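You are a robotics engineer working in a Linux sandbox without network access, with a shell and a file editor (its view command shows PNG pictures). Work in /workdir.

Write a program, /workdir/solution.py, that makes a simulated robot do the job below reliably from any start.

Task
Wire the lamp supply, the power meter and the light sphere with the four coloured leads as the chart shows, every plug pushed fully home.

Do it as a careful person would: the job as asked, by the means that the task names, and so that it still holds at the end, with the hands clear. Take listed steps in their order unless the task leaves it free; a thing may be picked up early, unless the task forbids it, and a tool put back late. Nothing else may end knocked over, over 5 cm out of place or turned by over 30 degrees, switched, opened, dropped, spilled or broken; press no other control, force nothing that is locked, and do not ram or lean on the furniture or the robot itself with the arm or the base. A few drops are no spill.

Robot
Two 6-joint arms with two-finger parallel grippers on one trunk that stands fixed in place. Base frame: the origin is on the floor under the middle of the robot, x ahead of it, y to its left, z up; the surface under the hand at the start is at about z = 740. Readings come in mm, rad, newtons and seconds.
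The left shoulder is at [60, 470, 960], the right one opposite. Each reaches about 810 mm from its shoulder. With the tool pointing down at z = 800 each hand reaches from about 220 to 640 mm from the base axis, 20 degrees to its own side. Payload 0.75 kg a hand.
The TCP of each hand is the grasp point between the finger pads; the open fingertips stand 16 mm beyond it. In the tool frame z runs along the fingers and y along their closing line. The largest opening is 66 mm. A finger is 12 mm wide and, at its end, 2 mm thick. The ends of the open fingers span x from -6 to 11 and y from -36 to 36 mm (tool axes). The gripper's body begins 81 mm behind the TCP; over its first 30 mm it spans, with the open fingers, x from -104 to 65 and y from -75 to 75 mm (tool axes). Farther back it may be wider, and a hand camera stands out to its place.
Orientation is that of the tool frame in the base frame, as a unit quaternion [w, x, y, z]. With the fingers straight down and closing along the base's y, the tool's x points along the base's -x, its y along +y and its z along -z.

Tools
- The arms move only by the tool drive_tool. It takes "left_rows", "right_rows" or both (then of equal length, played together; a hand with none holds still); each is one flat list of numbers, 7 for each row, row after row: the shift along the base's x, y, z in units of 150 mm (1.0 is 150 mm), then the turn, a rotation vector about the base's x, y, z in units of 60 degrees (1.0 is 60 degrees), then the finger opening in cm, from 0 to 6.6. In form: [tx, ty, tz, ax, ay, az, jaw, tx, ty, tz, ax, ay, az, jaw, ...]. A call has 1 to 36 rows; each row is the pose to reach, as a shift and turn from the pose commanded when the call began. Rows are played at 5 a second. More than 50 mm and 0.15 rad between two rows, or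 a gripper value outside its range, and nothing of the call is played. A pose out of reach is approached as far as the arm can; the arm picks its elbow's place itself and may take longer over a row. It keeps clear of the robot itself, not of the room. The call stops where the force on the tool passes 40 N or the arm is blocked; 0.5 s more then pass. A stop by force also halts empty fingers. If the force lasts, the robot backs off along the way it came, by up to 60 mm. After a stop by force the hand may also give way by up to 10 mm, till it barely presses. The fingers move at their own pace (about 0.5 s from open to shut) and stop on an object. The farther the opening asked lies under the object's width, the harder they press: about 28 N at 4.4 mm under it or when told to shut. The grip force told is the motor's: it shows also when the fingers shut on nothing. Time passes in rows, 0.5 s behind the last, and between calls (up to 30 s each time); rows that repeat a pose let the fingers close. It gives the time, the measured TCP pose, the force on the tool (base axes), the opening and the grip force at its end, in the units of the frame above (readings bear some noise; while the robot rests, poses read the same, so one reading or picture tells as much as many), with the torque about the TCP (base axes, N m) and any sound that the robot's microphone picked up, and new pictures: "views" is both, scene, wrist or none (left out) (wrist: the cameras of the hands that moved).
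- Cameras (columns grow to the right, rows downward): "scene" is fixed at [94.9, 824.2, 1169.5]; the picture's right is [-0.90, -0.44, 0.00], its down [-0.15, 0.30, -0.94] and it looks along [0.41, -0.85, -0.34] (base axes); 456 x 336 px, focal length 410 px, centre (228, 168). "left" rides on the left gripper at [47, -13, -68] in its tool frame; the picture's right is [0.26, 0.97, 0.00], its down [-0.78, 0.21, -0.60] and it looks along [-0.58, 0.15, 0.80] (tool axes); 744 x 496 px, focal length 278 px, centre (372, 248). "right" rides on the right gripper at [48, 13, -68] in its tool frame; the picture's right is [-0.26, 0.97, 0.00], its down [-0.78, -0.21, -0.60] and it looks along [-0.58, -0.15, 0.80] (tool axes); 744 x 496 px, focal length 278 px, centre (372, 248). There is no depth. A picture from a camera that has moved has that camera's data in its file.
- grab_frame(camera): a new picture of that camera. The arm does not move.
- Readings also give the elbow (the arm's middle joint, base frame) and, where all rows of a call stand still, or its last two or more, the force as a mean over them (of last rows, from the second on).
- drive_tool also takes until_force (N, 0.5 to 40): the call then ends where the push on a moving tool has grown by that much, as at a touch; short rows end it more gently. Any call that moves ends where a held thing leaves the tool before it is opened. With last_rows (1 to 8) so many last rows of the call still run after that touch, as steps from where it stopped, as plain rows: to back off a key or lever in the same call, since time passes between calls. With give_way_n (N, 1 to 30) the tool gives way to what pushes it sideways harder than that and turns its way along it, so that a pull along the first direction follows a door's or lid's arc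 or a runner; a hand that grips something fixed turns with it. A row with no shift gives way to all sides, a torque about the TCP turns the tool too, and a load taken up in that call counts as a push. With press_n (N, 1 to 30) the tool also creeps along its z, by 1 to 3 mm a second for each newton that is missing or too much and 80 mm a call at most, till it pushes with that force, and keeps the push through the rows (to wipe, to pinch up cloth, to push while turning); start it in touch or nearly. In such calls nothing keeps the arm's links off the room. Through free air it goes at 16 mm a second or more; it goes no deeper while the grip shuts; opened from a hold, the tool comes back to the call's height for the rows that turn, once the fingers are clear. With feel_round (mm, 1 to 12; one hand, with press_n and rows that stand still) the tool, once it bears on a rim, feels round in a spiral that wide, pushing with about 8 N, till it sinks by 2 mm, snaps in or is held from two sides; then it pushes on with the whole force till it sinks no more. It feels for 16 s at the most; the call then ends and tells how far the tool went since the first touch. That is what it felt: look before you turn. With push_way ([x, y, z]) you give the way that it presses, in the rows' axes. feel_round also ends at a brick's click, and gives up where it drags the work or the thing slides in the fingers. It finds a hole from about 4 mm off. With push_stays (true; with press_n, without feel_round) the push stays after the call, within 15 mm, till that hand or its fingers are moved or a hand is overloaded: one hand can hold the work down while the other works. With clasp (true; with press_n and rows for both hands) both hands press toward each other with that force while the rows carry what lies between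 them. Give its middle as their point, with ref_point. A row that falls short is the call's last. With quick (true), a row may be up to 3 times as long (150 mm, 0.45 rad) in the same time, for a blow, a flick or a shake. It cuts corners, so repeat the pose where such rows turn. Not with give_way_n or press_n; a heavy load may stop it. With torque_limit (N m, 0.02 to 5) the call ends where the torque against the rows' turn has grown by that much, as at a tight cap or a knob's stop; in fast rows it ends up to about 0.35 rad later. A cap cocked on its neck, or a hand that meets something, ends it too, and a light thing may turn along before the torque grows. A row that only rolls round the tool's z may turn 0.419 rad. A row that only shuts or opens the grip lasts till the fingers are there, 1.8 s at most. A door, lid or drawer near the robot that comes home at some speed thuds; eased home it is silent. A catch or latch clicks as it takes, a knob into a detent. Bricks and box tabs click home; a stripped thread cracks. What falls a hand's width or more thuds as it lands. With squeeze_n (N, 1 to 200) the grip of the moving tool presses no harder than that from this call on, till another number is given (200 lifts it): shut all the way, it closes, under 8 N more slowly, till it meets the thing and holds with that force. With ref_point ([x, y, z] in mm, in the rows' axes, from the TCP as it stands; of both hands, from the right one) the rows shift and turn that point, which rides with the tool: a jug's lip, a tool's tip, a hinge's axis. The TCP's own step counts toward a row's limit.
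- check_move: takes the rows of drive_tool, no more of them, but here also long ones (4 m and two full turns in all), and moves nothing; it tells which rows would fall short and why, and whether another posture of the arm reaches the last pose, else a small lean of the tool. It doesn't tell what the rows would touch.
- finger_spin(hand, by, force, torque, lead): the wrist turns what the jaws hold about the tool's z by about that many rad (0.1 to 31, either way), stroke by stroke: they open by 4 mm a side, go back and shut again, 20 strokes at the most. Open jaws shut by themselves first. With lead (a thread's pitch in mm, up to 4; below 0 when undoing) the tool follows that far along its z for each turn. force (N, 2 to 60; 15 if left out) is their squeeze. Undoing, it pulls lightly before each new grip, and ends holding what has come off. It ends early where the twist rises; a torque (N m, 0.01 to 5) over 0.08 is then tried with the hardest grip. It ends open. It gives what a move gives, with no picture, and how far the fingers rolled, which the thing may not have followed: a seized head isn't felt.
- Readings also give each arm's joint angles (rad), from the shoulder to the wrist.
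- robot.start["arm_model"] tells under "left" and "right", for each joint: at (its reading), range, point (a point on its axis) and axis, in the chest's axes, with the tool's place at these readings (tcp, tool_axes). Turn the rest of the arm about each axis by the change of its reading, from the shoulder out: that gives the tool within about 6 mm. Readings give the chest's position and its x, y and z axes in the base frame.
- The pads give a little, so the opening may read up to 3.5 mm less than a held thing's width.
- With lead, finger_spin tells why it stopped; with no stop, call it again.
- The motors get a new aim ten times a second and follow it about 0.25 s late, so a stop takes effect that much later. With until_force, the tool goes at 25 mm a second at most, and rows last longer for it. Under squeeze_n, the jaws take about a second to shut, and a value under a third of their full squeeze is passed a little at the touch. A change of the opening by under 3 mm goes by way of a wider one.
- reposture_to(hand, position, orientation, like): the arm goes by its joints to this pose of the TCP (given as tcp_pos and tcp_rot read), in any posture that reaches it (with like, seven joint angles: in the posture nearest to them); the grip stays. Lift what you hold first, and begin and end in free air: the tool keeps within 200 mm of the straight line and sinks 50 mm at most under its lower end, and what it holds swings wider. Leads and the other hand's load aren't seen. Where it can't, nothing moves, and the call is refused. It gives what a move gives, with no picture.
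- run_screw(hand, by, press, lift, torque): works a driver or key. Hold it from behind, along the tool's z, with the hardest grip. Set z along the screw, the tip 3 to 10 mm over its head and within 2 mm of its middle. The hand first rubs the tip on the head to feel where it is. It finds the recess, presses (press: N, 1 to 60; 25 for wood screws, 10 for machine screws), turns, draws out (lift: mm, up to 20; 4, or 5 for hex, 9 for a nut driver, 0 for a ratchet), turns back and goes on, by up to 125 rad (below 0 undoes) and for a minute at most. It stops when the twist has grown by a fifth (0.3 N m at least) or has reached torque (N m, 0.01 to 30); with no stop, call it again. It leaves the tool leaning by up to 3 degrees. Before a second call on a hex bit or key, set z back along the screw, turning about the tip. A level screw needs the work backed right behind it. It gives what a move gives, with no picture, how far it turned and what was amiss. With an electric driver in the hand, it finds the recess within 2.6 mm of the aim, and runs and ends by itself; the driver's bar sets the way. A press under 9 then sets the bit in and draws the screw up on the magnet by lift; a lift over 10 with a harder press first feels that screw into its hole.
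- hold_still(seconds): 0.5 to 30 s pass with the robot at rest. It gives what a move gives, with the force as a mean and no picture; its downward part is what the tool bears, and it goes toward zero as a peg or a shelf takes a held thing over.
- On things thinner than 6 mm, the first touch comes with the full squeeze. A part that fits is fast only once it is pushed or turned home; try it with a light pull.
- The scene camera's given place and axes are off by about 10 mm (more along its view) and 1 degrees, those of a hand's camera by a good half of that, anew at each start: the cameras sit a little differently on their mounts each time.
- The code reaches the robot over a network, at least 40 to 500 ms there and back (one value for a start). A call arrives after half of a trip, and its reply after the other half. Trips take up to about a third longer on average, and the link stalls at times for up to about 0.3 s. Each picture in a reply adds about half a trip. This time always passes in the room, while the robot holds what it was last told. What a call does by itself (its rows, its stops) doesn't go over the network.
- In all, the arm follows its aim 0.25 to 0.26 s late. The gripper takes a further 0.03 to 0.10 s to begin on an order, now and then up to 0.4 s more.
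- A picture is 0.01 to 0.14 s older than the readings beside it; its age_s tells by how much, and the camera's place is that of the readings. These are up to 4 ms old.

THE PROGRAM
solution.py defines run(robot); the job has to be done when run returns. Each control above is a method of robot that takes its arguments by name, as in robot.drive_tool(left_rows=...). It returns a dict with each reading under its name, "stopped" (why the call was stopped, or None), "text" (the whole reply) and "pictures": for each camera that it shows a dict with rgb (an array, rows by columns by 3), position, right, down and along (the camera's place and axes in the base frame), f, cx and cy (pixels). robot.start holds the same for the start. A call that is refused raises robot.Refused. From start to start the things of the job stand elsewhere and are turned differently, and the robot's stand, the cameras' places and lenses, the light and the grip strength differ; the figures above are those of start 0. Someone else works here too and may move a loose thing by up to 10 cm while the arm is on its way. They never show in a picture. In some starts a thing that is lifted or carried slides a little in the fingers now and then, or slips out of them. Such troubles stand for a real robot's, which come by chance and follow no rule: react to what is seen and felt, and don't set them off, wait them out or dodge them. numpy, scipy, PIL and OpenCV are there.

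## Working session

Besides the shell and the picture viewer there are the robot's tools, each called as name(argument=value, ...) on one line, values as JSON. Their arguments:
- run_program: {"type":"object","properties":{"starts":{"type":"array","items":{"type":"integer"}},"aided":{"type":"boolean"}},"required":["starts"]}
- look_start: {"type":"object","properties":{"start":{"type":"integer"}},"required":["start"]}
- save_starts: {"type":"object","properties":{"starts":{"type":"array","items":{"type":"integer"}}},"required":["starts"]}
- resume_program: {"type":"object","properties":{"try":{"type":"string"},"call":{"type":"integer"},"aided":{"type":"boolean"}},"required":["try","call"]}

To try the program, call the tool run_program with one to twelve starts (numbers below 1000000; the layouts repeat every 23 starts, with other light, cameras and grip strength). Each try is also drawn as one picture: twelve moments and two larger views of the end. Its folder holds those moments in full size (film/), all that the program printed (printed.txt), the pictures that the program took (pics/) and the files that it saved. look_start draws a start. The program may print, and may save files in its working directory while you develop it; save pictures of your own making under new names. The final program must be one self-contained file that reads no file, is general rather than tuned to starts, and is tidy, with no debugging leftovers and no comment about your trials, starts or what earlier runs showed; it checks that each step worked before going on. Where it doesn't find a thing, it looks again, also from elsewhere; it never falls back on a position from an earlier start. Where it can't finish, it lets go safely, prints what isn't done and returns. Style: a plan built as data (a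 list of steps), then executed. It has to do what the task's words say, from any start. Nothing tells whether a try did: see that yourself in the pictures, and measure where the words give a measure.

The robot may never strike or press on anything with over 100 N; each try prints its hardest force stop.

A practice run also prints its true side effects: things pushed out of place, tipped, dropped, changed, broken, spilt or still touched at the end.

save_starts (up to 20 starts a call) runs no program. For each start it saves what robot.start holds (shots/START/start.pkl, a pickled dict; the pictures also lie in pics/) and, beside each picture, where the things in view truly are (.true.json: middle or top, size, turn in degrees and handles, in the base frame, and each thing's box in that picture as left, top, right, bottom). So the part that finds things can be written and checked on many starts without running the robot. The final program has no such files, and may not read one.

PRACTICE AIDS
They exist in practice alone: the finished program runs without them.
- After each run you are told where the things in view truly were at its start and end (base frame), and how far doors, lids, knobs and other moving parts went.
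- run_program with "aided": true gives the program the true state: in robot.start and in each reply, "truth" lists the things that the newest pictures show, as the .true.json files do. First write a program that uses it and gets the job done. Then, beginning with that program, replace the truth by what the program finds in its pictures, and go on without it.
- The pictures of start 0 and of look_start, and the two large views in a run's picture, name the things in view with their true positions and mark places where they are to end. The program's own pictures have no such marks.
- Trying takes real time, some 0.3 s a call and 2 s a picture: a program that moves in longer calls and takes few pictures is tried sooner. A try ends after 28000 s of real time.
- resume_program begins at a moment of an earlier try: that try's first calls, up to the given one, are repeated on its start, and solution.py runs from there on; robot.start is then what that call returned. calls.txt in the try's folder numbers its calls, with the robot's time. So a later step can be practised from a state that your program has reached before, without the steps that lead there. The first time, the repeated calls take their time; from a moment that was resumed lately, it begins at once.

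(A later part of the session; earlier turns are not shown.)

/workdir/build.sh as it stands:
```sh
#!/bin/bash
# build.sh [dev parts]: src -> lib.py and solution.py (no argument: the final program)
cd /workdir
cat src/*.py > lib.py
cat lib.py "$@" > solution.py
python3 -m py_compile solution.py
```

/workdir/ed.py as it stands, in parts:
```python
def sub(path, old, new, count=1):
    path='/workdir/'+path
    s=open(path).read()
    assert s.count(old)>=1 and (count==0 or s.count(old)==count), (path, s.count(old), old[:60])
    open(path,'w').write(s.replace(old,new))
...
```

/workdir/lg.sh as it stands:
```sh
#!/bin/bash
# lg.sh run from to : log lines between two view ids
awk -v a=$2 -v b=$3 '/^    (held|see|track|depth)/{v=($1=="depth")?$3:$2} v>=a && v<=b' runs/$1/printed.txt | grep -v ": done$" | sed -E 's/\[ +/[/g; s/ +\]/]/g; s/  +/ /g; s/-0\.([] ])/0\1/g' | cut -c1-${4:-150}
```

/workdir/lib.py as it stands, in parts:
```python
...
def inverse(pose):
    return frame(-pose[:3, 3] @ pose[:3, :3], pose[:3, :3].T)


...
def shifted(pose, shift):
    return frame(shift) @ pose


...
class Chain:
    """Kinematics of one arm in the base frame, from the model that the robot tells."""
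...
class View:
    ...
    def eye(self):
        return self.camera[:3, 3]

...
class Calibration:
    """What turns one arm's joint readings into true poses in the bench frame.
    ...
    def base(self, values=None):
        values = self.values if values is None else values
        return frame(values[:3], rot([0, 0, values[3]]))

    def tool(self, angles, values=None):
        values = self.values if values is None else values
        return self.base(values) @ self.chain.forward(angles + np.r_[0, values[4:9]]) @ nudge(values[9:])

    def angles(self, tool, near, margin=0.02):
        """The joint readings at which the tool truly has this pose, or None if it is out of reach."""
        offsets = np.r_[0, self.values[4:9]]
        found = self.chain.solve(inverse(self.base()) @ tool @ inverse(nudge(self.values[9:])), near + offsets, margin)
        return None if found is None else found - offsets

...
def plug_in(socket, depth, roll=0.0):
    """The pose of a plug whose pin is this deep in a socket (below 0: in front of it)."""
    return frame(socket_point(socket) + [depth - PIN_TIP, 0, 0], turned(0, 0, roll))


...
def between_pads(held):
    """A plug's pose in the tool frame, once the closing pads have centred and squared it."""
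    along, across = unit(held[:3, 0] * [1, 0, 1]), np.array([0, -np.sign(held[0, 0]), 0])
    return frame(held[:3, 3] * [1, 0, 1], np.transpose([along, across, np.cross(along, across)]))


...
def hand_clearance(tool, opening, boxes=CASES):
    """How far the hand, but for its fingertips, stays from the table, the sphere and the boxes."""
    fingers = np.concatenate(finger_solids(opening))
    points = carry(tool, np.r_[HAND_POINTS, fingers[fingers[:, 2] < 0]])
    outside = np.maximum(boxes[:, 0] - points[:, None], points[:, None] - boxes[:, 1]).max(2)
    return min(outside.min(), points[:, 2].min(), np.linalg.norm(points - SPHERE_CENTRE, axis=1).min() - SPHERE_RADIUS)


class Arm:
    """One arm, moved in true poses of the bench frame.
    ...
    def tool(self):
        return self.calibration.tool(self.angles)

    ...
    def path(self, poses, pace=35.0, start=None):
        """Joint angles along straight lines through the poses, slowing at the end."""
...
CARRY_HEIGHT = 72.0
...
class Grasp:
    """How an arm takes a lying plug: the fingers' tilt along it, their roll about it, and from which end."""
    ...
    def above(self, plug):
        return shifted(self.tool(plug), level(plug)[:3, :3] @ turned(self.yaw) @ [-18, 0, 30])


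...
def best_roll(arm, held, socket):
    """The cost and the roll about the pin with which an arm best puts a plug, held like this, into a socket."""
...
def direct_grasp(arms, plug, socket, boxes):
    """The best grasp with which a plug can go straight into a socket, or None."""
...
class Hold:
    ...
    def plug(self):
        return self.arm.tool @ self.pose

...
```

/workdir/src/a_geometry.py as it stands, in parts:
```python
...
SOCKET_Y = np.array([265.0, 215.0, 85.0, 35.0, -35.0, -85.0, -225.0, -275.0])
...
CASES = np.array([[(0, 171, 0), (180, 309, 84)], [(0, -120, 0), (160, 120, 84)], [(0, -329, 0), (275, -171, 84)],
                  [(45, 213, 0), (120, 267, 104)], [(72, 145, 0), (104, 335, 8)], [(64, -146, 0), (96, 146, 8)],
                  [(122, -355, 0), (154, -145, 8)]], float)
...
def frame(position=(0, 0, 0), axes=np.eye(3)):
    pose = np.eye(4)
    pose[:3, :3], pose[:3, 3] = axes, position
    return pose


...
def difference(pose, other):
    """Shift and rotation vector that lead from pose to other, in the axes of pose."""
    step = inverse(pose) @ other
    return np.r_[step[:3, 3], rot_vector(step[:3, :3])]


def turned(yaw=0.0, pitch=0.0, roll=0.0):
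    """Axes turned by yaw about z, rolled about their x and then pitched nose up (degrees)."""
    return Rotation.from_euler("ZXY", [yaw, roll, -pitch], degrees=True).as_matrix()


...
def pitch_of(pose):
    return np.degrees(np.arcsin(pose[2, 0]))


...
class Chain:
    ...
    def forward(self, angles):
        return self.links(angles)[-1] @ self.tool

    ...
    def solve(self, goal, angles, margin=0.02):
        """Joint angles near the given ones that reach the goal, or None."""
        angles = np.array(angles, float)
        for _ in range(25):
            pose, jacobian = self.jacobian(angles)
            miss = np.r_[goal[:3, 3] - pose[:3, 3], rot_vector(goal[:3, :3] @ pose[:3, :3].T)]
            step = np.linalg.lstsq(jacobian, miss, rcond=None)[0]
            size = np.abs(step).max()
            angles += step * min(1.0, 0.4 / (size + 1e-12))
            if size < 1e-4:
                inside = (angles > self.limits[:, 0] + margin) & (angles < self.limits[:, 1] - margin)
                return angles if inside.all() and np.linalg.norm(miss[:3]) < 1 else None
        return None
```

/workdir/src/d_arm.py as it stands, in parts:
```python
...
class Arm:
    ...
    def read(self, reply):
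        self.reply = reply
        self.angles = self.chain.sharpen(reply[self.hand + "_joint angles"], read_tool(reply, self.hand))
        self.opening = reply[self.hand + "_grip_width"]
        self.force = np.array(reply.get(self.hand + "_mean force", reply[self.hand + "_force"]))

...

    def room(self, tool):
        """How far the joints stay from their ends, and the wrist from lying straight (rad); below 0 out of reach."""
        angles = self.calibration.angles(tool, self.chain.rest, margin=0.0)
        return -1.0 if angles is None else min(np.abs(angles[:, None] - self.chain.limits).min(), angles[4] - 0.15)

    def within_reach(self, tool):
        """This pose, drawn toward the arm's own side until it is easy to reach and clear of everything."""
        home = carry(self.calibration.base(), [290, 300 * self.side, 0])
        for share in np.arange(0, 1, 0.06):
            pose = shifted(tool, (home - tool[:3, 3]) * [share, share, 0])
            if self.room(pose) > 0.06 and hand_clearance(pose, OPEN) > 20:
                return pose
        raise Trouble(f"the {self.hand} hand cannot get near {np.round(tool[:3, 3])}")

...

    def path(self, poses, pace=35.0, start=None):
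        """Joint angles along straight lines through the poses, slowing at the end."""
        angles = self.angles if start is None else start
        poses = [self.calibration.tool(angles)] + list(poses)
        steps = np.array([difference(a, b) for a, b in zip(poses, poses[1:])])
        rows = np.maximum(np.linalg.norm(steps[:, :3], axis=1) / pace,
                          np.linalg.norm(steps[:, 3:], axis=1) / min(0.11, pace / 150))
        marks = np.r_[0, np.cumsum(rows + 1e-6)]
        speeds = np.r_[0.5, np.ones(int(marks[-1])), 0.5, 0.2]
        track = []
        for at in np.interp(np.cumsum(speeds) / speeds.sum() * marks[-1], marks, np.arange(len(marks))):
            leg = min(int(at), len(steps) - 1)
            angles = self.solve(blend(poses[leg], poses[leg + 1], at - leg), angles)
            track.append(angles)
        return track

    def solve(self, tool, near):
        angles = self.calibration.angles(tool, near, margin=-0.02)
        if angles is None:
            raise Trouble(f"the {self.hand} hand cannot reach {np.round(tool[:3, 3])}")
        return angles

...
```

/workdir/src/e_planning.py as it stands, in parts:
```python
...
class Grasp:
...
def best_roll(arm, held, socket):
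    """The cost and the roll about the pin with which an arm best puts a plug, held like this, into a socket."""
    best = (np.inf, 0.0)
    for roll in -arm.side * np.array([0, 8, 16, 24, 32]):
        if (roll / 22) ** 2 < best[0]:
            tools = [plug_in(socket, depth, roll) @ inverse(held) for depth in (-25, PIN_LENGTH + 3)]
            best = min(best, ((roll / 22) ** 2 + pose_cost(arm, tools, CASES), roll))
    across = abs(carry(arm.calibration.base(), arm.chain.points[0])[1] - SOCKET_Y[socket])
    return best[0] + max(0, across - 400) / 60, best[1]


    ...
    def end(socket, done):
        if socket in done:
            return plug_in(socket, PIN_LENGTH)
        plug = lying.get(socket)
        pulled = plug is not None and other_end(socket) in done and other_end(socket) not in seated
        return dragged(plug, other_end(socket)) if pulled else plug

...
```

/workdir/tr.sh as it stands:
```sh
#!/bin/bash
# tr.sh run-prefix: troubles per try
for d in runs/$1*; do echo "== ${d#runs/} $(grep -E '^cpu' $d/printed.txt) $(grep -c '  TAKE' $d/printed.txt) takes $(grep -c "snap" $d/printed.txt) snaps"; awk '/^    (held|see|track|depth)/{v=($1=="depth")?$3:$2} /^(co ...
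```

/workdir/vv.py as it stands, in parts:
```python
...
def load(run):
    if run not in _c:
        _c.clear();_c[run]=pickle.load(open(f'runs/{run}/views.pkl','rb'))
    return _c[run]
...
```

```bash
cd /workdir; ./tr.sh 011 | cut -c1-220
```

```text
== 011_start69 cpu 27 calls 289 views 122 8 takes 8 snaps
== 011_start72 cpu 24 calls 297 views 125 8 takes 8 snaps
== 011_start73 cpu 29 calls 338 views 136 9 takes 8 snaps
  v56 connect meter IN N: another lead hangs over the black plug
  v56   DRAW_OUT 3
  v62   DRAWN (-175,99,7.0 y14 u-0 r0)
== 011_start74 cpu 25 calls 287 views 121 8 takes 8 snaps
== 011_start76 cpu 29 calls 318 views 126 9 takes 8 snaps
  v65 connect sphere L: another lead hangs over the yellow plug
  v65   DRAW_OUT 6
  v68   DRAWN (-142,-242,7.0 y-9 u-0 r0)
== 011_start79 cpu 23 calls 285 views 120 8 takes 8 snaps
== 011_start81 cpu 26 calls 303 views 129 8 takes 8 snaps
== 011_start82 cpu 30 calls 328 views 131 9 takes 8 snaps
  v80 connect meter OUT N: another lead hangs over the blue plug
  v80   DRAW_OUT 5
  v83   DRAWN (-68,-98,7.0 y6 u-0 r0)
== 011_start84 cpu 24 calls 297 views 125 8 takes 8 snaps
== 011_start86 cpu 35 calls 375 views 153 10 takes 8 snaps
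  v42 connect meter OUT N: another lead hangs over the blue plug
  v42   DRAW_OUT 5
  v45   DRAWN (-171,-8,7.0 y-9 u-0 r0)
  v67 connect sphere N: the right hand cannot reach [ -94. -224.   83.]
== 011_start88 cpu 26 calls 310 views 128 9 takes 8 snaps
  v93 connect meter OUT L: the yellow plug sits badly in the fingers
== 011_start90 cpu 32 calls 331 views 134 10 takes 8 snaps
  v52 connect sphere N: the blue plug is not where it was
  v60 connect sphere N: the blue plug is not properly in the fingers
  v60       !call 145 stopped in row 7 (right hand): the force on the tool passed its limit at 43 N (t 
  v60 letting go: the right hand met something on its way
  v60       !call 149  {'right hand out of reach, approached as f': "row 1 (row 1: the arm can't take that pose from
```

```bash
cd /workdir && cat tset.py; cat t7.py; ./lg.sh 011_start86 60 80; grep -h "ENTER 7" runs/01[012]*/printed.txt;  grep -h "ENTER 0" runs/01[012]*/printed.txt
```

```text
from vv import *
import glob
def origin(D):
    for d in D[::-1]:
        if d['hand']=='left':
            b=inverse(d['base']);c=np.array([60,470,0.]);p=c+d['base'][:3,:3]@(b[:3,3]-c)
            return np.array([round((p[0]-5)/50)*50+5.5,round(p[1]/50)*50,740])
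def truth(D,only=None):
    T=[];o=origin(D)
    for d in (D if only is None else [only]):
        for t in d['truth']:
            if 'plug' in t['name']:
                p=frame(t['centre']-o,turned(t['yaw']+90))@frame((-3.5,0,0))
                if all(np.linalg.norm((p-q)[:3,3])>8 for c,q in T): T.append((t['name'].split()[0],p))
    return T
RUNS=[r[5:] for r in sorted(glob.glob('runs/008_*')) if not r.endswith('28')]
def views(r):
    D=load(r)
    if D[-1]['tag']=='cal': D=D[:-1]
    return D
from layouts import *
import time,lib
O={0: [505.5, 0.0], 1: [555.5, 50.0], 2: [455.5, 50.0], 4: [505.5, -50.0], 6: [505.5, -100.0], 7: [505.5, 50.0], 8: [555.5, 50.0], 9: [505.5, 50.0], 11: [505.5, -100.0], 16: [455.5, 0.0], 19: [555.5, -50.0]}
src=open('lib.py').read().replace('''return rest(frozenset(seated), None)[1]''','''o=rest(frozenset(seated), None)[1]; return [(k,step_cost(k,frozenset(o[:i]))) for i,k in enumerate(o)]''')
G={};exec(src,G)
N=['R1','K1','R2','K2','Y1','B1','Y2','B2']
for s,o in O.items():
    L=layout(s);lying={}
    for c in WIRING:
        P=sorted([frame(np.array(t['centre'])-[*o,740],turned(t['yaw']+90))@frame((-3.5,0,0)) for t in L if t['name']==c+' plug'],key=lambda p:-p[1,3])
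        lying.update(zip(LEAD_SOCKETS[c],P))
    for top in (1,-1):
        lay=np.zeros(8);lay[LEAD_SOCKETS['red']]=top;lay[LEAD_SOCKETS['blue']]=-top
        t0=time.time();r=G['best_order'](lying,{},lay);print(s,'red top ' if top>0 else 'blue top',' '.join(f'{N[k]}:{c:.1f}' for k,c in r),'sum %.1f'%sum(c for k,c in r),'%.1fs'%(time.time()-t0))
 depth 5 60 17.4
 see 61 look_ red(-117,29,6.8 y-26 u-0 r-6) blue(-103,-150,6.3 y-1 u-0 r-1)
 TAKE 7 blue (-103,-150,6.3 y-1 u-0 r-1) right tilt 41 roll 0 yaw 0.0 cost 2.1 call 160
 see 62 hover blue(-103,-151,7.0 y-1 u0 r0)
 down err [1.4 1.3 2.4] tips 16.0 F [-2.8 -3.9 4.2]
 track 63 (-103,-151,6.8 y-1 u-1 r0)
 down err [0.2 1.9 2.] tips 0.9 F [-3.1 -4.1 6.1]
 track 64 (-99,-151,7.2 y-2 u-4 r-2)
 down err [1.9 0.6 2.4] tips 1.7 F [-3.2 -3.3 4.4]
 track 65 (-98,-151,6.5 y-0 u-2 r2)
 GRIP 12.1 23.9
 ENTER 7 right [0.1 0.] call 171
 held 67 m0.83 slip [-1. -0.3 0.8 -0.2 -0.2] pads [-0.1 0.3 0.6] up -1.5 tip [-85.3 -152.3 47.6]
connect sphere N: the right hand cannot reach [-94. -224. 83.]
 LAY (-70,-275,6.5 y0 u-0 r0) call 172
 see 68 look_ blue(-77,-258,6.8 y-42 u0 r14)
 TAKE 7 blue (-77,-258,6.8 y-42 u0 r14) right tilt 41 roll 0 yaw 0.0 cost 2.1 call 179
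 see 69 hover 
 track 69 (-76,-261,7.9 y-40 u1 r26)
 down err [0.2 -1.2 -1.1] tips 12.9 F [-3.8 -2.7 4.3]
 track 70 False
 down err [1.1 0.5 0.2] tips 3.3 F [-2.9 -2.4 4.8]
 track 71 (-76,-256,7.8 y-40 u-1 r2)
 down err [1.1 0.9 0.3] tips 1.7 F [-3.1 -1.6 5.4]
 track 72 (-76,-254,7.5 y-39 u-1 r1)
 GRIP 11.9 24.2
 ENTER 7 right [0.4 0.] call 190
 held 74 m1.00 slip [0. -0.2 -0.1 0.3 0.6] pads [4.3 0.2 0.4] up -1.2 tip [-71.3 -262. 45.4]
 held 75 m0.83 slip [0.7 0 -0.1 0.1 0.1] pads [3.6 0.1 0.4] up -0.4 tip [-14.4 -269.6 31.5]
 hole [-275.3 46.] TIP [-14.7 5.7 -14.4]
 held 76 m0.78 slip [0.9 -0.1 -0.2 -0.1 -0.4] pads [3.1 0.2 0.6] up 0.2 tip [-2.9 -273.4 44.9]
 hole [-275.3 46.] TIP [-3.3 1.9 -1.1]
 held 77 m0.81 slip [0.5 0. -0.2 0.4 -1.6] pads [3.1 0.1 0.6] up 1.1 tip [-3.6 -274.2 48.1]
 hole None TIP [-3.9 1. 1.7]
 held 78 m1.00 slip [1.3 -0.2 -0.4 -0.1 -1.] pads [2. 0.3 0.9] up 0.5 tip [-4.1 -276.6 44.7]
 hole None TIP [-4.1 -1.3 -1.3]
 held 79 m1.00 slip [-0.2 0. 0. 0. -0.2] pads [2.2 0.2 0.8] up -0.1 tip [-5.9 -275.2 45.9]
 hole None TIP [-5.8 0.1 -0.1]
 held 80 m1.00 slip [0 0. 0. 0. 0.1] pads [2.1 0.3 0.8] up -0.6 tip [2.8 -275.5 45.2]
 hole None TIP [2.8 -0.2 -0.7]
 push [4.7 0. 0.] 2 went [4.3 0.5 0.5] F [-8.4 0.8 3.1]
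  ENTER 7 right [0. 0.] call 274
  ENTER 7 right [0. 0.] call 228
  ENTER 7 right [0. 0.] call 264
  ENTER 7 right [0. 0.] call 32
  ENTER 7 right [0. 0.] call 34
  ENTER 7 right [0. 0.] call 223
  ENTER 7 right [0. 0.] call 129
  ENTER 7 right [0. 0.] call 95
  ENTER 7 right [0. 0.] call 196
  ENTER 7 right [0.1 0. ] call 303
  ENTER 7 right [0. 0.] call 101
  ENTER 7 right [0. 0.] call 219
  ENTER 7 right [0. 0.] call 99
  ENTER 7 right [0. 0.] call 103
  ENTER 7 right [0. 0.] call 167
  ENTER 7 right [0. 0.] call 258
  ENTER 7 right [0.1 0. ] call 171
  ENTER 7 right [0.4 0. ] call 190
  ENTER 7 right [1.1 0. ] call 43
  ENTER 7 right [0.2 0. ] call 143
  ENTER 7 right [0. 0.] call 168
  ENTER 7 right [0. 0.] call 136
  ENTER 7 right [0.6 0. ] call 482
  ENTER 7 right [ 1.2 24. ] call 498
  ENTER 7 right [0.5 0. ] call 515
  ENTER 7 right [1.2 0. ] call 39
  ENTER 0 left [0.6 0. ] call 37
  ENTER 0 left [0. 0.] call 64
  ENTER 0 left [0.5 0. ] call 64
  ENTER 0 left [0.2 0. ] call 91
  ENTER 0 left [0.4 0. ] call 111
  ENTER 0 left [0.5 0. ] call 271
  ENTER 0 left [0. 0.] call 58
  ENTER 0 left [1. 0.] call 223
  ENTER 0 left [0.4 0. ] call 39
  ENTER 0 left [0.3 0. ] call 255
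  ENTER 0 left [0.7 0. ] call 40
  ENTER 0 left [0.4 0. ] call 71
  ENTER 0 left [0.4 0. ] call 251
  ENTER 0 left [1.6 0. ] call 42
  ENTER 0 left [0.7 0. ] call 247
  ENTER 0 left [0.2 0. ] call 234
  ENTER 0 left [0.3 0. ] call 69
  ENTER 0 left [0.5 0. ] call 77
  ENTER 0 left [0.4 0. ] call 337
  ENTER 0 left [0.3 0. ] call 102
  ENTER 0 left [0.1 0. ] call 71
  ENTER 0 left [0.3 0. ] call 381
  ENTER 0 left [0.3 0. ] call 93
  ENTER 0 left [0. 0.] call 130
```

```bash
cd /workdir && cat vv.py && cat > t11.py <<'EOF'
from tset import *
import lib
def offline_arms(run):
    D=load(run);A={}
    for d in D:
        if 'values' in d:
            a=Arm.__new__(Arm);a.hand=d['hand'];a.side=1 if a.hand=='left' else -1
            a.chain=Chain.__new__(Chain);a.chain.__dict__.update(d['chain'])
            a.calibration=Calibration(a.chain,d['mount']);a.calibration.values=d['values'];a.angles=d['angles'];a.parked=False
            A[a.hand]=a
    return D,A
if __name__=='__main__':
    np.set_printoptions(precision=2,suppress=True,linewidth=200)
    D,A=offline_arms(sys.argv[1]);k=int(sys.argv[2]);a=A['right' if k>3 else 'left']
    print(a.chain.rest,a.calibration.base()[:3,3])
    for tilt in (15,23,29,35,41,47):
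        held=inverse(Grasp(a,tilt).tool(np.eye(4)))
        for roll in (-24,-16,-8,0,8,16,24,32):
            out=[]
            for p in (shifted(plug_in(k,-30,roll),(-2,0,27)),plug_in(k,-25,roll),plug_in(k,20,roll)):
                t=p@inverse(held);q=a.calibration.angles(t,a.chain.rest,0.0)
                out.append('   none' if q is None else str(q[3:]))
            print(tilt,roll,*out,'clear %.0f'%hand_clearance(t,24))
EOF
./build.sh devhead.py; python3 t11.py 011_start86 7
```

```text
import pickle,sys
from lib import *
np.set_printoptions(precision=1,suppress=True,linewidth=200)
_c={}
def load(run):
    if run not in _c:
        _c.clear();_c[run]=pickle.load(open(f'runs/{run}/views.pkl','rb'))
    return _c[run]
def mk(d):
    v=View(dict(rgb=cv2.imdecode(d['rgb'],1),f=d['f'],cx=372,cy=248),d['angles'],d['opening']);v.settle(d['tool'],d['mount']);v.d=d;return v
def draw(v,poses=(),sc=1,centre=None,size=None,label='',pts=()):
    im=v.rgb.astype(np.uint8)
    c=np.array([371.5,247.5]) if centre is None else np.array(centre);W,H=size or (int(744*sc),int(496*sc))
    A=np.array([[-sc,0,W/2+sc*c[0]],[0,-sc,H/2+sc*c[1]]]);im=cv2.warpAffine(im,A,(W,H),flags=cv2.INTER_CUBIC)
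    dot=lambda u,col:cv2.circle(im,tuple(np.round(A@np.r_[u,1]).astype(int)),1,col,-1)
    for p in poses:
        for u in v.project(carry(p,plug_outline(v,p)[0])): dot(u,(255,255,255) if v.sees(u) else (255,0,255))
        dot(v.project(carry(p,[PIN_TIP,0,0])),(0,255,255))
    for u in pts: dot(u,(255,255,0))
    cv2.putText(im,label,(3,14),0,0.45,(255,255,0),1);return im
def sheet(ims,cols,out='tmp/m.png'):
    ims=list(ims)
    while len(ims)%cols: ims.append(ims[0]*0)
    cv2.imwrite(out,np.vstack([np.hstack(ims[i:i+cols]) for i in range(0,len(ims),cols)])[...,::-1])
if __name__=='__main__':
    # vv.py run cols scale ids...   scale>1: crop round the fingertips
    D=load(sys.argv[1]);sc=float(sys.argv[3]);ims=[]
    for i in sys.argv[4:]:
        if '_start' in i: D=load(i);continue
        d=D[int(i)];v=mk(d)
        ims.append(draw(v,[d['plug']] if 'plug' in d else d.get('plugs',[]),sc,*((v.project(carry(v.tool,[-2,0,12])),(int(150*sc),int(170*sc))) if sc>1 else (None,None)),label=f"{i} {d['tag']}"))
    sheet(ims,int(sys.argv[2]))
[ 0.25  0.01  1.54 -0.    1.61  0.25] [-500.51   98.11 -740.02]
15 -24 [-0.71  0.85  0.93] [-0.75  0.8   0.98] [-0.71  0.85  0.87] clear -19
15 -16 [-0.6   0.73  0.82] [-0.64  0.67  0.87] [-0.59  0.72  0.76] clear -16
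15 -8 [-0.43  0.61  0.66] [-0.47  0.55  0.7 ] [-0.41  0.61  0.6 ] clear -17
15 0 [-0.19  0.52  0.41] [-0.21  0.45  0.43] [-0.17  0.53  0.36] clear -17
15 8 [0.14 0.47 0.08] [0.17 0.4  0.04] [0.15 0.48 0.04] clear -19
15 16 [ 0.5   0.48 -0.29] [ 0.58  0.42 -0.39] [ 0.49  0.5  -0.29] clear -22
15 24 [ 0.8   0.55 -0.6 ] [ 0.9   0.5  -0.72] [ 0.78  0.56 -0.58] clear -24
15 32 [ 1.02  0.65 -0.83] [ 1.11  0.62 -0.94] [ 0.99  0.66 -0.8 ] clear -21
23 -24 [-0.92  0.75  1.14] [-0.99  0.7   1.22] [-0.93  0.72  1.08] clear -6
23 -16 [-0.84  0.6   1.07] [-0.92  0.55  1.16] [-0.83  0.58  1.  ] clear -3
23 -8 [-0.69  0.46  0.93] [-0.8   0.4   1.04] [-0.67  0.45  0.86] clear -4
23 0 [-0.42  0.34  0.66] [-0.52  0.26  0.76] [-0.37  0.33  0.57] clear -4
23 8 [0.11 0.26 0.13] [0.18 0.18 0.05] [0.16 0.27 0.05] clear -6
23 16 [ 0.75  0.29 -0.52] [ 1.    0.24 -0.78] [ 0.75  0.3  -0.54] clear -7
23 24 [ 1.15  0.4  -0.93] [ 1.34  0.37 -1.13] [ 1.12  0.41 -0.91] clear -8
23 32 [ 1.34  0.54 -1.13] [ 1.47  0.53 -1.28] [ 1.31  0.54 -1.1 ] clear -4
29 -24 [-1.13  0.69  1.35] [-1.22  0.65  1.45] [-1.15  0.66  1.3 ] clear 7
29 -16 [-1.09  0.54  1.33] [-1.22  0.5   1.46] [-1.1   0.51  1.28] clear 9
29 -8 [-1.03  0.38  1.27] [-1.22  0.34  1.47] [-1.02  0.35  1.22] clear 8
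29 0 [-0.87  0.23  1.12] [-1.22  0.18  1.47] [-0.82  0.2   1.02] clear 8
29 8 [-0.05  0.1   0.31] [ 0.32  0.01 -0.07] [0.16 0.1  0.06] clear 7
29 16 [ 1.33  0.17 -1.09] [ 1.84  0.18 -1.6 ] [ 1.32  0.19 -1.1 ] clear 6
29 24 [ 1.6   0.33 -1.36] [ 1.84  0.35 -1.61] [ 1.57  0.34 -1.33] clear 6
29 32 [ 1.67  0.5  -1.44] [ 1.82  0.52 -1.61] [ 1.65  0.5  -1.41] clear 10
35 -24 [-1.36  0.66  1.59] [-1.47  0.64  1.71] [-1.4   0.62  1.55] clear 20
35 -16 [-1.4   0.52  1.65] [-1.56  0.5   1.81] [-1.45  0.48  1.62] clear 21
35 -8 [-1.49  0.36  1.74] [-1.72  0.36  1.98] [-1.53  0.33  1.73] clear 21
35 0 [-1.7   0.21  1.96] [-2.1   0.23  2.36] [-1.78  0.18  2.  ] clear 21
35 8 [ 0.47 -0.08 -0.2 ] [ 0.2  -0.17  0.07] [ 0.18 -0.08  0.05] clear 20
35 16 [-0.74 -0.18  1.01] [-0.53 -0.25  0.79] [-0.82 -0.19  1.07] clear 20
35 24 [ 2.14  0.35 -1.88] [ 2.31  0.41 -2.06] [ 2.1   0.35 -1.85] clear 20
35 32 [ 2.04  0.52 -1.78] [ 2.16  0.56 -1.92] [ 2.01  0.51 -1.75] clear 21
41 -24 [-1.61  0.68  1.84] [-1.72  0.68  1.96] [-1.68  0.64  1.83] clear 25
41 -16 [-1.72  0.55  1.98] [-1.87  0.56  2.13] [-1.8   0.51  1.98] clear 25
41 -8 [-1.91  0.42  2.18] [-2.1   0.45  2.38] [-2.    0.39  2.21] clear 25
41 0 [-2.26  0.32  2.55] [-2.46  0.38  2.75] [-2.38  0.3   2.61] clear 25
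41 8 [ 0.31 -0.26 -0.02] [ 0.21 -0.35  0.08] [ 0.19 -0.26  0.06] clear 25
41 16 [-0.24 -0.32  0.54] [-0.21 -0.41  0.5 ] [-0.32 -0.32  0.59] clear 25
41 24 [ 2.56  0.45 -2.26] [ 2.64  0.53 -2.36] [ 2.51  0.45 -2.23] clear 25
41 32 [ 2.37  0.6  -2.07] [ 2.45  0.66 -2.17] [ 2.34  0.58 -2.05] clear 25
47 -24 [-1.85  0.73  2.08] [-1.94  0.75  2.2 ] [-1.93  0.69  2.08] clear 29
47 -16 [-1.99  0.63  2.26] [-2.11  0.66  2.39] [-2.08  0.6   2.27] clear 29
47 -8 [-2.2   0.54  2.49] [-2.33  0.59  2.63] [-2.3   0.51  2.52] clear 29
47 0 [-2.5   0.48  2.81] [-2.61  0.56  2.92] [-2.6   0.46  2.85] clear 29
47 8 [ 0.29 -0.46  0.03] [ 0.23 -0.55  0.09] [ 0.2  -0.44  0.08] clear 29
47 16 [-0.05 -0.5   0.38] [-0.06 -0.6   0.38] [-0.12 -0.49  0.42] clear 29
47 24 [-0.32 -0.59  0.66] [-0.29 -0.68  0.62] [-0.37 -0.58  0.68] clear 29
47 32 [ 2.63  0.72 -2.28] [ 2.67  0.8  -2.34] [ 2.59  0.7  -2.26] clear 22
```

```bash
cd /workdir && cp -r src src_012 && cat layouts.py | head -20 && cat ed.py && cat > t12.py <<'EOF'
# carry paths for random lying plugs: wrist behaviour
from t11 import *
from multiprocessing import Pool
def one(args):
    o,k,seed=args
    D,A=offline_arms('011_start86');rng=np.random.default_rng(seed)
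    for a in A.values(): a.calibration.values=np.r_[-o[0],-o[1],-740,0,rng.normal(0,[.006,.006,.04,.02,.03]),np.zeros(6)]
    out=[]
    for _ in range(12):
        p=frame((rng.uniform(-150,-60),SOCKET_Y[k]+rng.uniform(-150,150),6.5),turned(rng.uniform(-55,55)))
        g=direct_grasp(list(A.values()),p,k,CASES)
        if g is None: out.append((np.nan,)*7);continue
        a=g.arm;held=inverse(g.tool(p))@p;c,roll=best_roll(a,between_pads(held),k);held=between_pads(held)
        t=shifted(g.above(p),(0,0,8));q=a.calibration.angles(t,a.chain.rest,0)
        raised=lambda plug:shifted(plug,(min(0,-65-plug[0,3]),0,CARRY_HEIGHT-plug[2,3]))
        goal=plug_in(k,-30,roll)
        try:
            T=np.array(a.path([w@inverse(held) for w in (raised(t@held),raised(goal),goal)],20,q))
            out.append((g.cost,g.tilt,roll,T[:,4].min(),np.abs(np.diff(T[:,3])).max(),T[-1,3],T[-1,4]))
        except Trouble: out.append((g.cost,g.tilt,roll,-9,9,0,0))
    return np.array(out)
if __name__=='__main__':
    np.set_printoptions(precision=2,suppress=True,linewidth=200)
    J=[(o,k,s) for o in ((505,-100),(505,-50),(555,-50),(455,0),(455,50),(555,50),(505,50)) for k in ((6,7) if o[1]<0 else (0,1)) for s in (0,1)]
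    R=Pool(2).map(one,J)
    for i in range(0,len(J),2):
        r=np.r_[R[i],R[i+1]];ok=r[r[:,3]>-9]
        print(J[i][:2],'none',np.isnan(r[:,0]).sum(),'fail',(r[:,3]==-9).sum(),'cost %.1f'%ok[:,0].mean(),'tilts',sorted(set(ok[:,1].astype(int).tolist())),'rolls',sorted(set(ok[:,2].astype(int).tolist())),'minq5 %.2f maxdq4 %.2f'%(ok[:,3].min(),ok[:,4].max()),'end |q4| %.2f q5 %.2f'%(np.abs(ok[:,5]).max(),ok[:,6].min()))
EOF
time python3 t12.py
```

```text
import json,glob,pickle
from lib import *
def layout(s):
    T={}
    items=[]
    for f in glob.glob(f'/workdir/shots/{s}/pics/*.true.json'):
        d=json.load(open(f))
        for t in (d if isinstance(d,list) else d.get('things',d)):
            if not any(t['name']==u['name'] and t.get('centre')==u.get('centre') for u in items): items.append(t)
    return items
if __name__=='__main__':
    for t in layout(0): 
        if 'plug' not in t['name'] and 'lead' not in t['name']: print(str(t)[:200])
    import tset
    O={}
    for r in tset.RUNS:
        O[int(r.split('start')[1])%23]=tset.origin(tset.load(r))
    print({k:v[:2].tolist() for k,v in sorted(O.items())})
    ims=[];COL=dict(red=(0,0,255),black=(0,0,0),yellow=(0,190,230),blue=(255,60,0))
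    for s in range(23):
def sub(path, old, new, count=1):
    path='/workdir/'+path
    s=open(path).read()
    assert s.count(old)>=1 and (count==0 or s.count(old)==count), (path, s.count(old), old[:60])
    open(path,'w').write(s.replace(old,new))
def between(path, start, end, new):
    "replace from start (inclusive) to end (exclusive; None = end of file)"
    path='/workdir/'+path
    s=open(path).read()
    assert s.count(start)==1, (path, s.count(start), start)
    a=s.index(start); b=len(s) if end is None else s.index(end,a+len(start))
    open(path,'w').write(s[:a]+new+s[b:])
((505, -100), 6) none 0 fail 5 cost 1.9 tilts [41] rolls [0] minq5 0.36 maxdq4 0.25 end |q4| 2.14 q5 0.39
((505, -100), 7) none 0 fail 8 cost 2.3 tilts [35, 41] rolls [0, 24] minq5 0.31 maxdq4 0.33 end |q4| 2.48 q5 0.37
((505, -50), 6) none 0 fail 5 cost 1.3 tilts [35] rolls [0] minq5 0.31 maxdq4 0.21 end |q4| 1.48 q5 0.35
((505, -50), 7) none 0 fail 5 cost 1.9 tilts [41] rolls [0] minq5 0.36 maxdq4 0.25 end |q4| 2.14 q5 0.39
((555, -50), 6) none 0 fail 0 cost 1.4 tilts [29, 35, 41] rolls [0] minq5 -0.33 maxdq4 2.20 end |q4| 1.86 q5 -0.31
((555, -50), 7) none 0 fail 3 cost 2.3 tilts [29, 41] rolls [0] minq5 0.19 maxdq4 0.37 end |q4| 2.04 q5 0.27
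((455, 0), 0) none 0 fail 0 cost 0.6 tilts [23, 29, 35] rolls [0] minq5 0.03 maxdq4 1.50 end |q4| 1.52 q5 0.37
((455, 0), 1) none 0 fail 0 cost 0.6 tilts [23, 29, 35] rolls [0] minq5 0.10 maxdq4 1.25 end |q4| 1.30 q5 0.48
((455, 50), 0) none 0 fail 0 cost 1.2 tilts [15, 23, 35, 41] rolls [0] minq5 0.20 maxdq4 0.42 end |q4| 2.08 q5 0.30
((455, 50), 1) none 0 fail 0 cost 0.6 tilts [23, 29, 35] rolls [0] minq5 0.03 maxdq4 1.50 end |q4| 1.52 q5 0.37
((555, 50), 0) none 0 fail 0 cost 0.6 tilts [23] rolls [0] minq5 0.33 maxdq4 0.26 end |q4| 0.45 q5 0.39
((555, 50), 1) none 0 fail 0 cost 0.6 tilts [23] rolls [0] minq5 0.34 maxdq4 0.24 end |q4| 0.48 q5 0.47
((505, 50), 0) none 0 fail 0 cost 0.9 tilts [15, 23] rolls [0] minq5 0.26 maxdq4 0.34 end |q4| 0.60 q5 0.33
((505, 50), 1) none 0 fail 1 cost 0.6 tilts [23, 29, 35] rolls [0] minq5 0.10 maxdq4 0.92 end |q4| 1.41 q5 0.36
real	0m59.082s
user	1m44.379s
sys	0m0.315s
```

```bash
cd /workdir && python3 - <<'EOF'
from ed import *
sub('src/a_geometry.py','''                return angles if inside.all() and np.linalg.norm(miss[:3]) < 1 else None
        return None
''','''                return angles if inside.all() and np.linalg.norm(miss[:3]) < 1 else None
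        return None

    def reach(self, position, angles):
        """These joint angles, with shoulder and elbow changed so that the tool comes to a position."""
        angles = np.array(angles, float)
        for _ in range(5):
            pose, jacobian = self.jacobian(angles)
            angles[:3] += np.linalg.lstsq(jacobian[:3, :3], position - pose[:3, 3], rcond=None)[0]
        return angles
''')
between('src/d_arm.py','    def room(self, tool):','    def within_reach','''    def room(self, tool):
        """How far the joints stay from their ends, and the wrist from lying straight or turning over (rad)."""
        angles = self.calibration.angles(tool, self.chain.rest, margin=0.0)
        if angles is None:
            return -1.0
        ends = np.abs(angles[:, None] - self.chain.limits).min()
        return min(ends, 0.7 * (angles[4] - 0.13), 0.2 * (2.6 - abs(angles[3])))

''')
between('src/d_arm.py','    def path(self, poses','    def solve(self, tool','''    def path(self, poses, pace):
        """Joint angles through the poses, slowing at the end. The tool goes straight, and the wrist turns evenly."""
        stations = [self.angles]
        for pose in poses:
            angles = self.calibration.angles(pose, stations[-1], margin=-0.02)
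            stations.append(angles if angles is not None and angles[4] > 0 else self.solve(pose, self.chain.rest))
        tools = np.array([self.chain.forward(angles) for angles in stations])
        steps = np.array([difference(a, b) for a, b in zip(tools, tools[1:])])
        rows = np.max([np.linalg.norm(steps[:, :3], axis=1) / pace,
                       np.linalg.norm(steps[:, 3:], axis=1) / min(0.11, pace / 150),
                       np.abs(np.diff(stations, axis=0)).max(1) / 0.22], 0)
        marks = np.r_[0, np.cumsum(rows + 1e-6)]
        speeds = np.r_[0.5, np.ones(int(marks[-1])), 0.5, 0.2]
        times = np.cumsum(speeds) / speeds.sum() * marks[-1]
        between = np.transpose([np.interp(times, marks, column) for column in np.c_[tools[:, :3, 3], stations].T])
        return [self.chain.reach(row[:3], row[3:]) for row in between]

''')
sub('src/e_planning.py','np.array([0, 8, 16, 24, 32])','np.array([0, 8, -8, 16, -16, 24, 32])')
EOF
./build.sh devhead.py
python3 - <<'EOF'
s=open('/workdir/t12.py').read()
s=s.replace("T=np.array(a.path([w@inverse(held) for w in (raised(t@held),raised(goal),goal)],20,q))","a.angles=q;T=np.array(a.path([w@inverse(held) for w in (raised(t@held),raised(goal),goal)],20));W=[a.calibration.tool(x) for x in T]")
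s=s.replace("T[-1,3],T[-1,4]))","T[-1,3],T[-1,4],max(abs(pitch_of(w@held)) for w in W),min(hand_clearance(w,12) for w in W),np.abs(T[:,:,None]-a.chain.limits).min()))")
s=s.replace("(np.nan,)*7","(np.nan,)*10").replace("-9,9,0,0)","-9,9,0,0,0,0,0)")
s=s.replace("ok[:,6].min()))","ok[:,6].min()),'pitch %.0f clear %.0f lim %.2f'%(ok[:,7].max(),ok[:,8].min(),ok[:,9].min()))")
s=s.replace("((6,7) if o[1]<0 else (0,1))","((3,6,7) if o[1]<0 else (0,1,5))")
open('/workdir/t12.py','w').write(s)
EOF
time python3 t12.py
```

```text
((505, -100), 3) none 0 fail 0 cost 0.7 tilts [23] rolls [-24, 0] minq5 0.41 maxdq4 0.11 end |q4| 0.48 q5 0.60 pitch 9 clear 44 lim 0.25
((505, -100), 6) none 0 fail 0 cost 1.9 tilts [29, 35] rolls [-8] minq5 0.21 maxdq4 0.20 end |q4| 1.50 q5 0.41 pitch 22 clear 39 lim 0.57
((505, -100), 7) none 0 fail 0 cost 2.2 tilts [29, 35] rolls [-16] minq5 0.24 maxdq4 0.21 end |q4| 1.58 q5 0.48 pitch 26 clear 34 lim 0.52
((505, -50), 3) none 0 fail 0 cost 1.6 tilts [23] rolls [-8, 0] minq5 0.42 maxdq4 0.10 end |q4| 0.44 q5 0.85 pitch 7 clear 52 lim 0.26
((505, -50), 6) none 0 fail 0 cost 1.7 tilts [29, 35] rolls [-8] minq5 0.27 maxdq4 0.20 end |q4| 1.31 q5 0.49 pitch 20 clear 39 lim 0.46
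((505, -50), 7) none 0 fail 0 cost 1.8 tilts [29, 35] rolls [-8] minq5 0.21 maxdq4 0.20 end |q4| 1.50 q5 0.41 pitch 22 clear 37 lim 0.57
((555, -50), 3) none 0 fail 0 cost 2.3 tilts [23, 29] rolls [-24, -16, 8, 16] minq5 0.44 maxdq4 0.05 end |q4| 0.51 q5 0.52 pitch 6 clear 44 lim 0.25
((555, -50), 6) none 0 fail 0 cost 1.6 tilts [29, 35] rolls [-8] minq5 0.24 maxdq4 0.21 end |q4| 1.20 q5 0.47 pitch 17 clear 41 lim 0.37
((555, -50), 7) none 0 fail 0 cost 1.8 tilts [29, 35] rolls [-8] minq5 0.25 maxdq4 0.20 end |q4| 1.35 q5 0.39 pitch 18 clear 37 lim 0.49
((455, 0), 0) none 0 fail 0 cost 1.0 tilts [23, 29] rolls [0, 8] minq5 0.27 maxdq4 0.20 end |q4| 1.04 q5 0.41 pitch 13 clear 56 lim 0.42
((455, 0), 1) none 0 fail 0 cost 0.7 tilts [23, 29] rolls [0] minq5 0.25 maxdq4 0.20 end |q4| 0.98 q5 0.48 pitch 12 clear 56 lim 0.42
((455, 0), 5) none 0 fail 0 cost 0.5 tilts [23] rolls [0] minq5 0.33 maxdq4 0.13 end |q4| 0.54 q5 0.73 pitch 10 clear 11 lim 0.20
((455, 50), 0) none 0 fail 0 cost 1.2 tilts [23, 29] rolls [8] minq5 0.28 maxdq4 0.21 end |q4| 1.19 q5 0.44 pitch 13 clear 57 lim 0.34
((455, 50), 1) none 0 fail 0 cost 1.0 tilts [23, 29] rolls [0, 8] minq5 0.27 maxdq4 0.20 end |q4| 1.04 q5 0.41 pitch 13 clear 56 lim 0.42
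((455, 50), 5) none 0 fail 0 cost 1.2 tilts [23, 29] rolls [-8, 0] minq5 0.37 maxdq4 0.09 end |q4| 0.66 q5 0.81 pitch 3 clear 45 lim 0.27
((555, 50), 0) none 0 fail 0 cost 0.9 tilts [15, 23] rolls [0, 8] minq5 0.33 maxdq4 0.18 end |q4| 0.65 q5 0.42 pitch 10 clear 56 lim 0.50
((555, 50), 1) none 0 fail 0 cost 0.8 tilts [15, 23] rolls [0] minq5 0.36 maxdq4 0.14 end |q4| 0.48 q5 0.47 pitch 7 clear 56 lim 0.37
((555, 50), 5) none 0 fail 0 cost 1.9 tilts [23, 29, 35, 41] rolls [-24, 0, 8] minq5 0.39 maxdq4 0.09 end |q4| 0.92 q5 0.49 pitch 6 clear 17 lim 0.16
((505, 50), 0) none 0 fail 0 cost 1.1 tilts [15, 23] rolls [0, 8] minq5 0.31 maxdq4 0.20 end |q4| 0.75 q5 0.49 pitch 12 clear 56 lim 0.51
((505, 50), 1) none 0 fail 0 cost 0.9 tilts [23, 29] rolls [0, 8] minq5 0.30 maxdq4 0.20 end |q4| 0.95 q5 0.41 pitch 16 clear 59 lim 0.47
((505, 50), 5) none 0 fail 0 cost 1.3 tilts [23, 29, 35] rolls [-16, 0] minq5 0.41 maxdq4 0.10 end |q4| 0.79 q5 0.70 pitch 9 clear 13 lim 0.24
real	1m53.823s
user	3m27.199s
sys	0m0.224s
```

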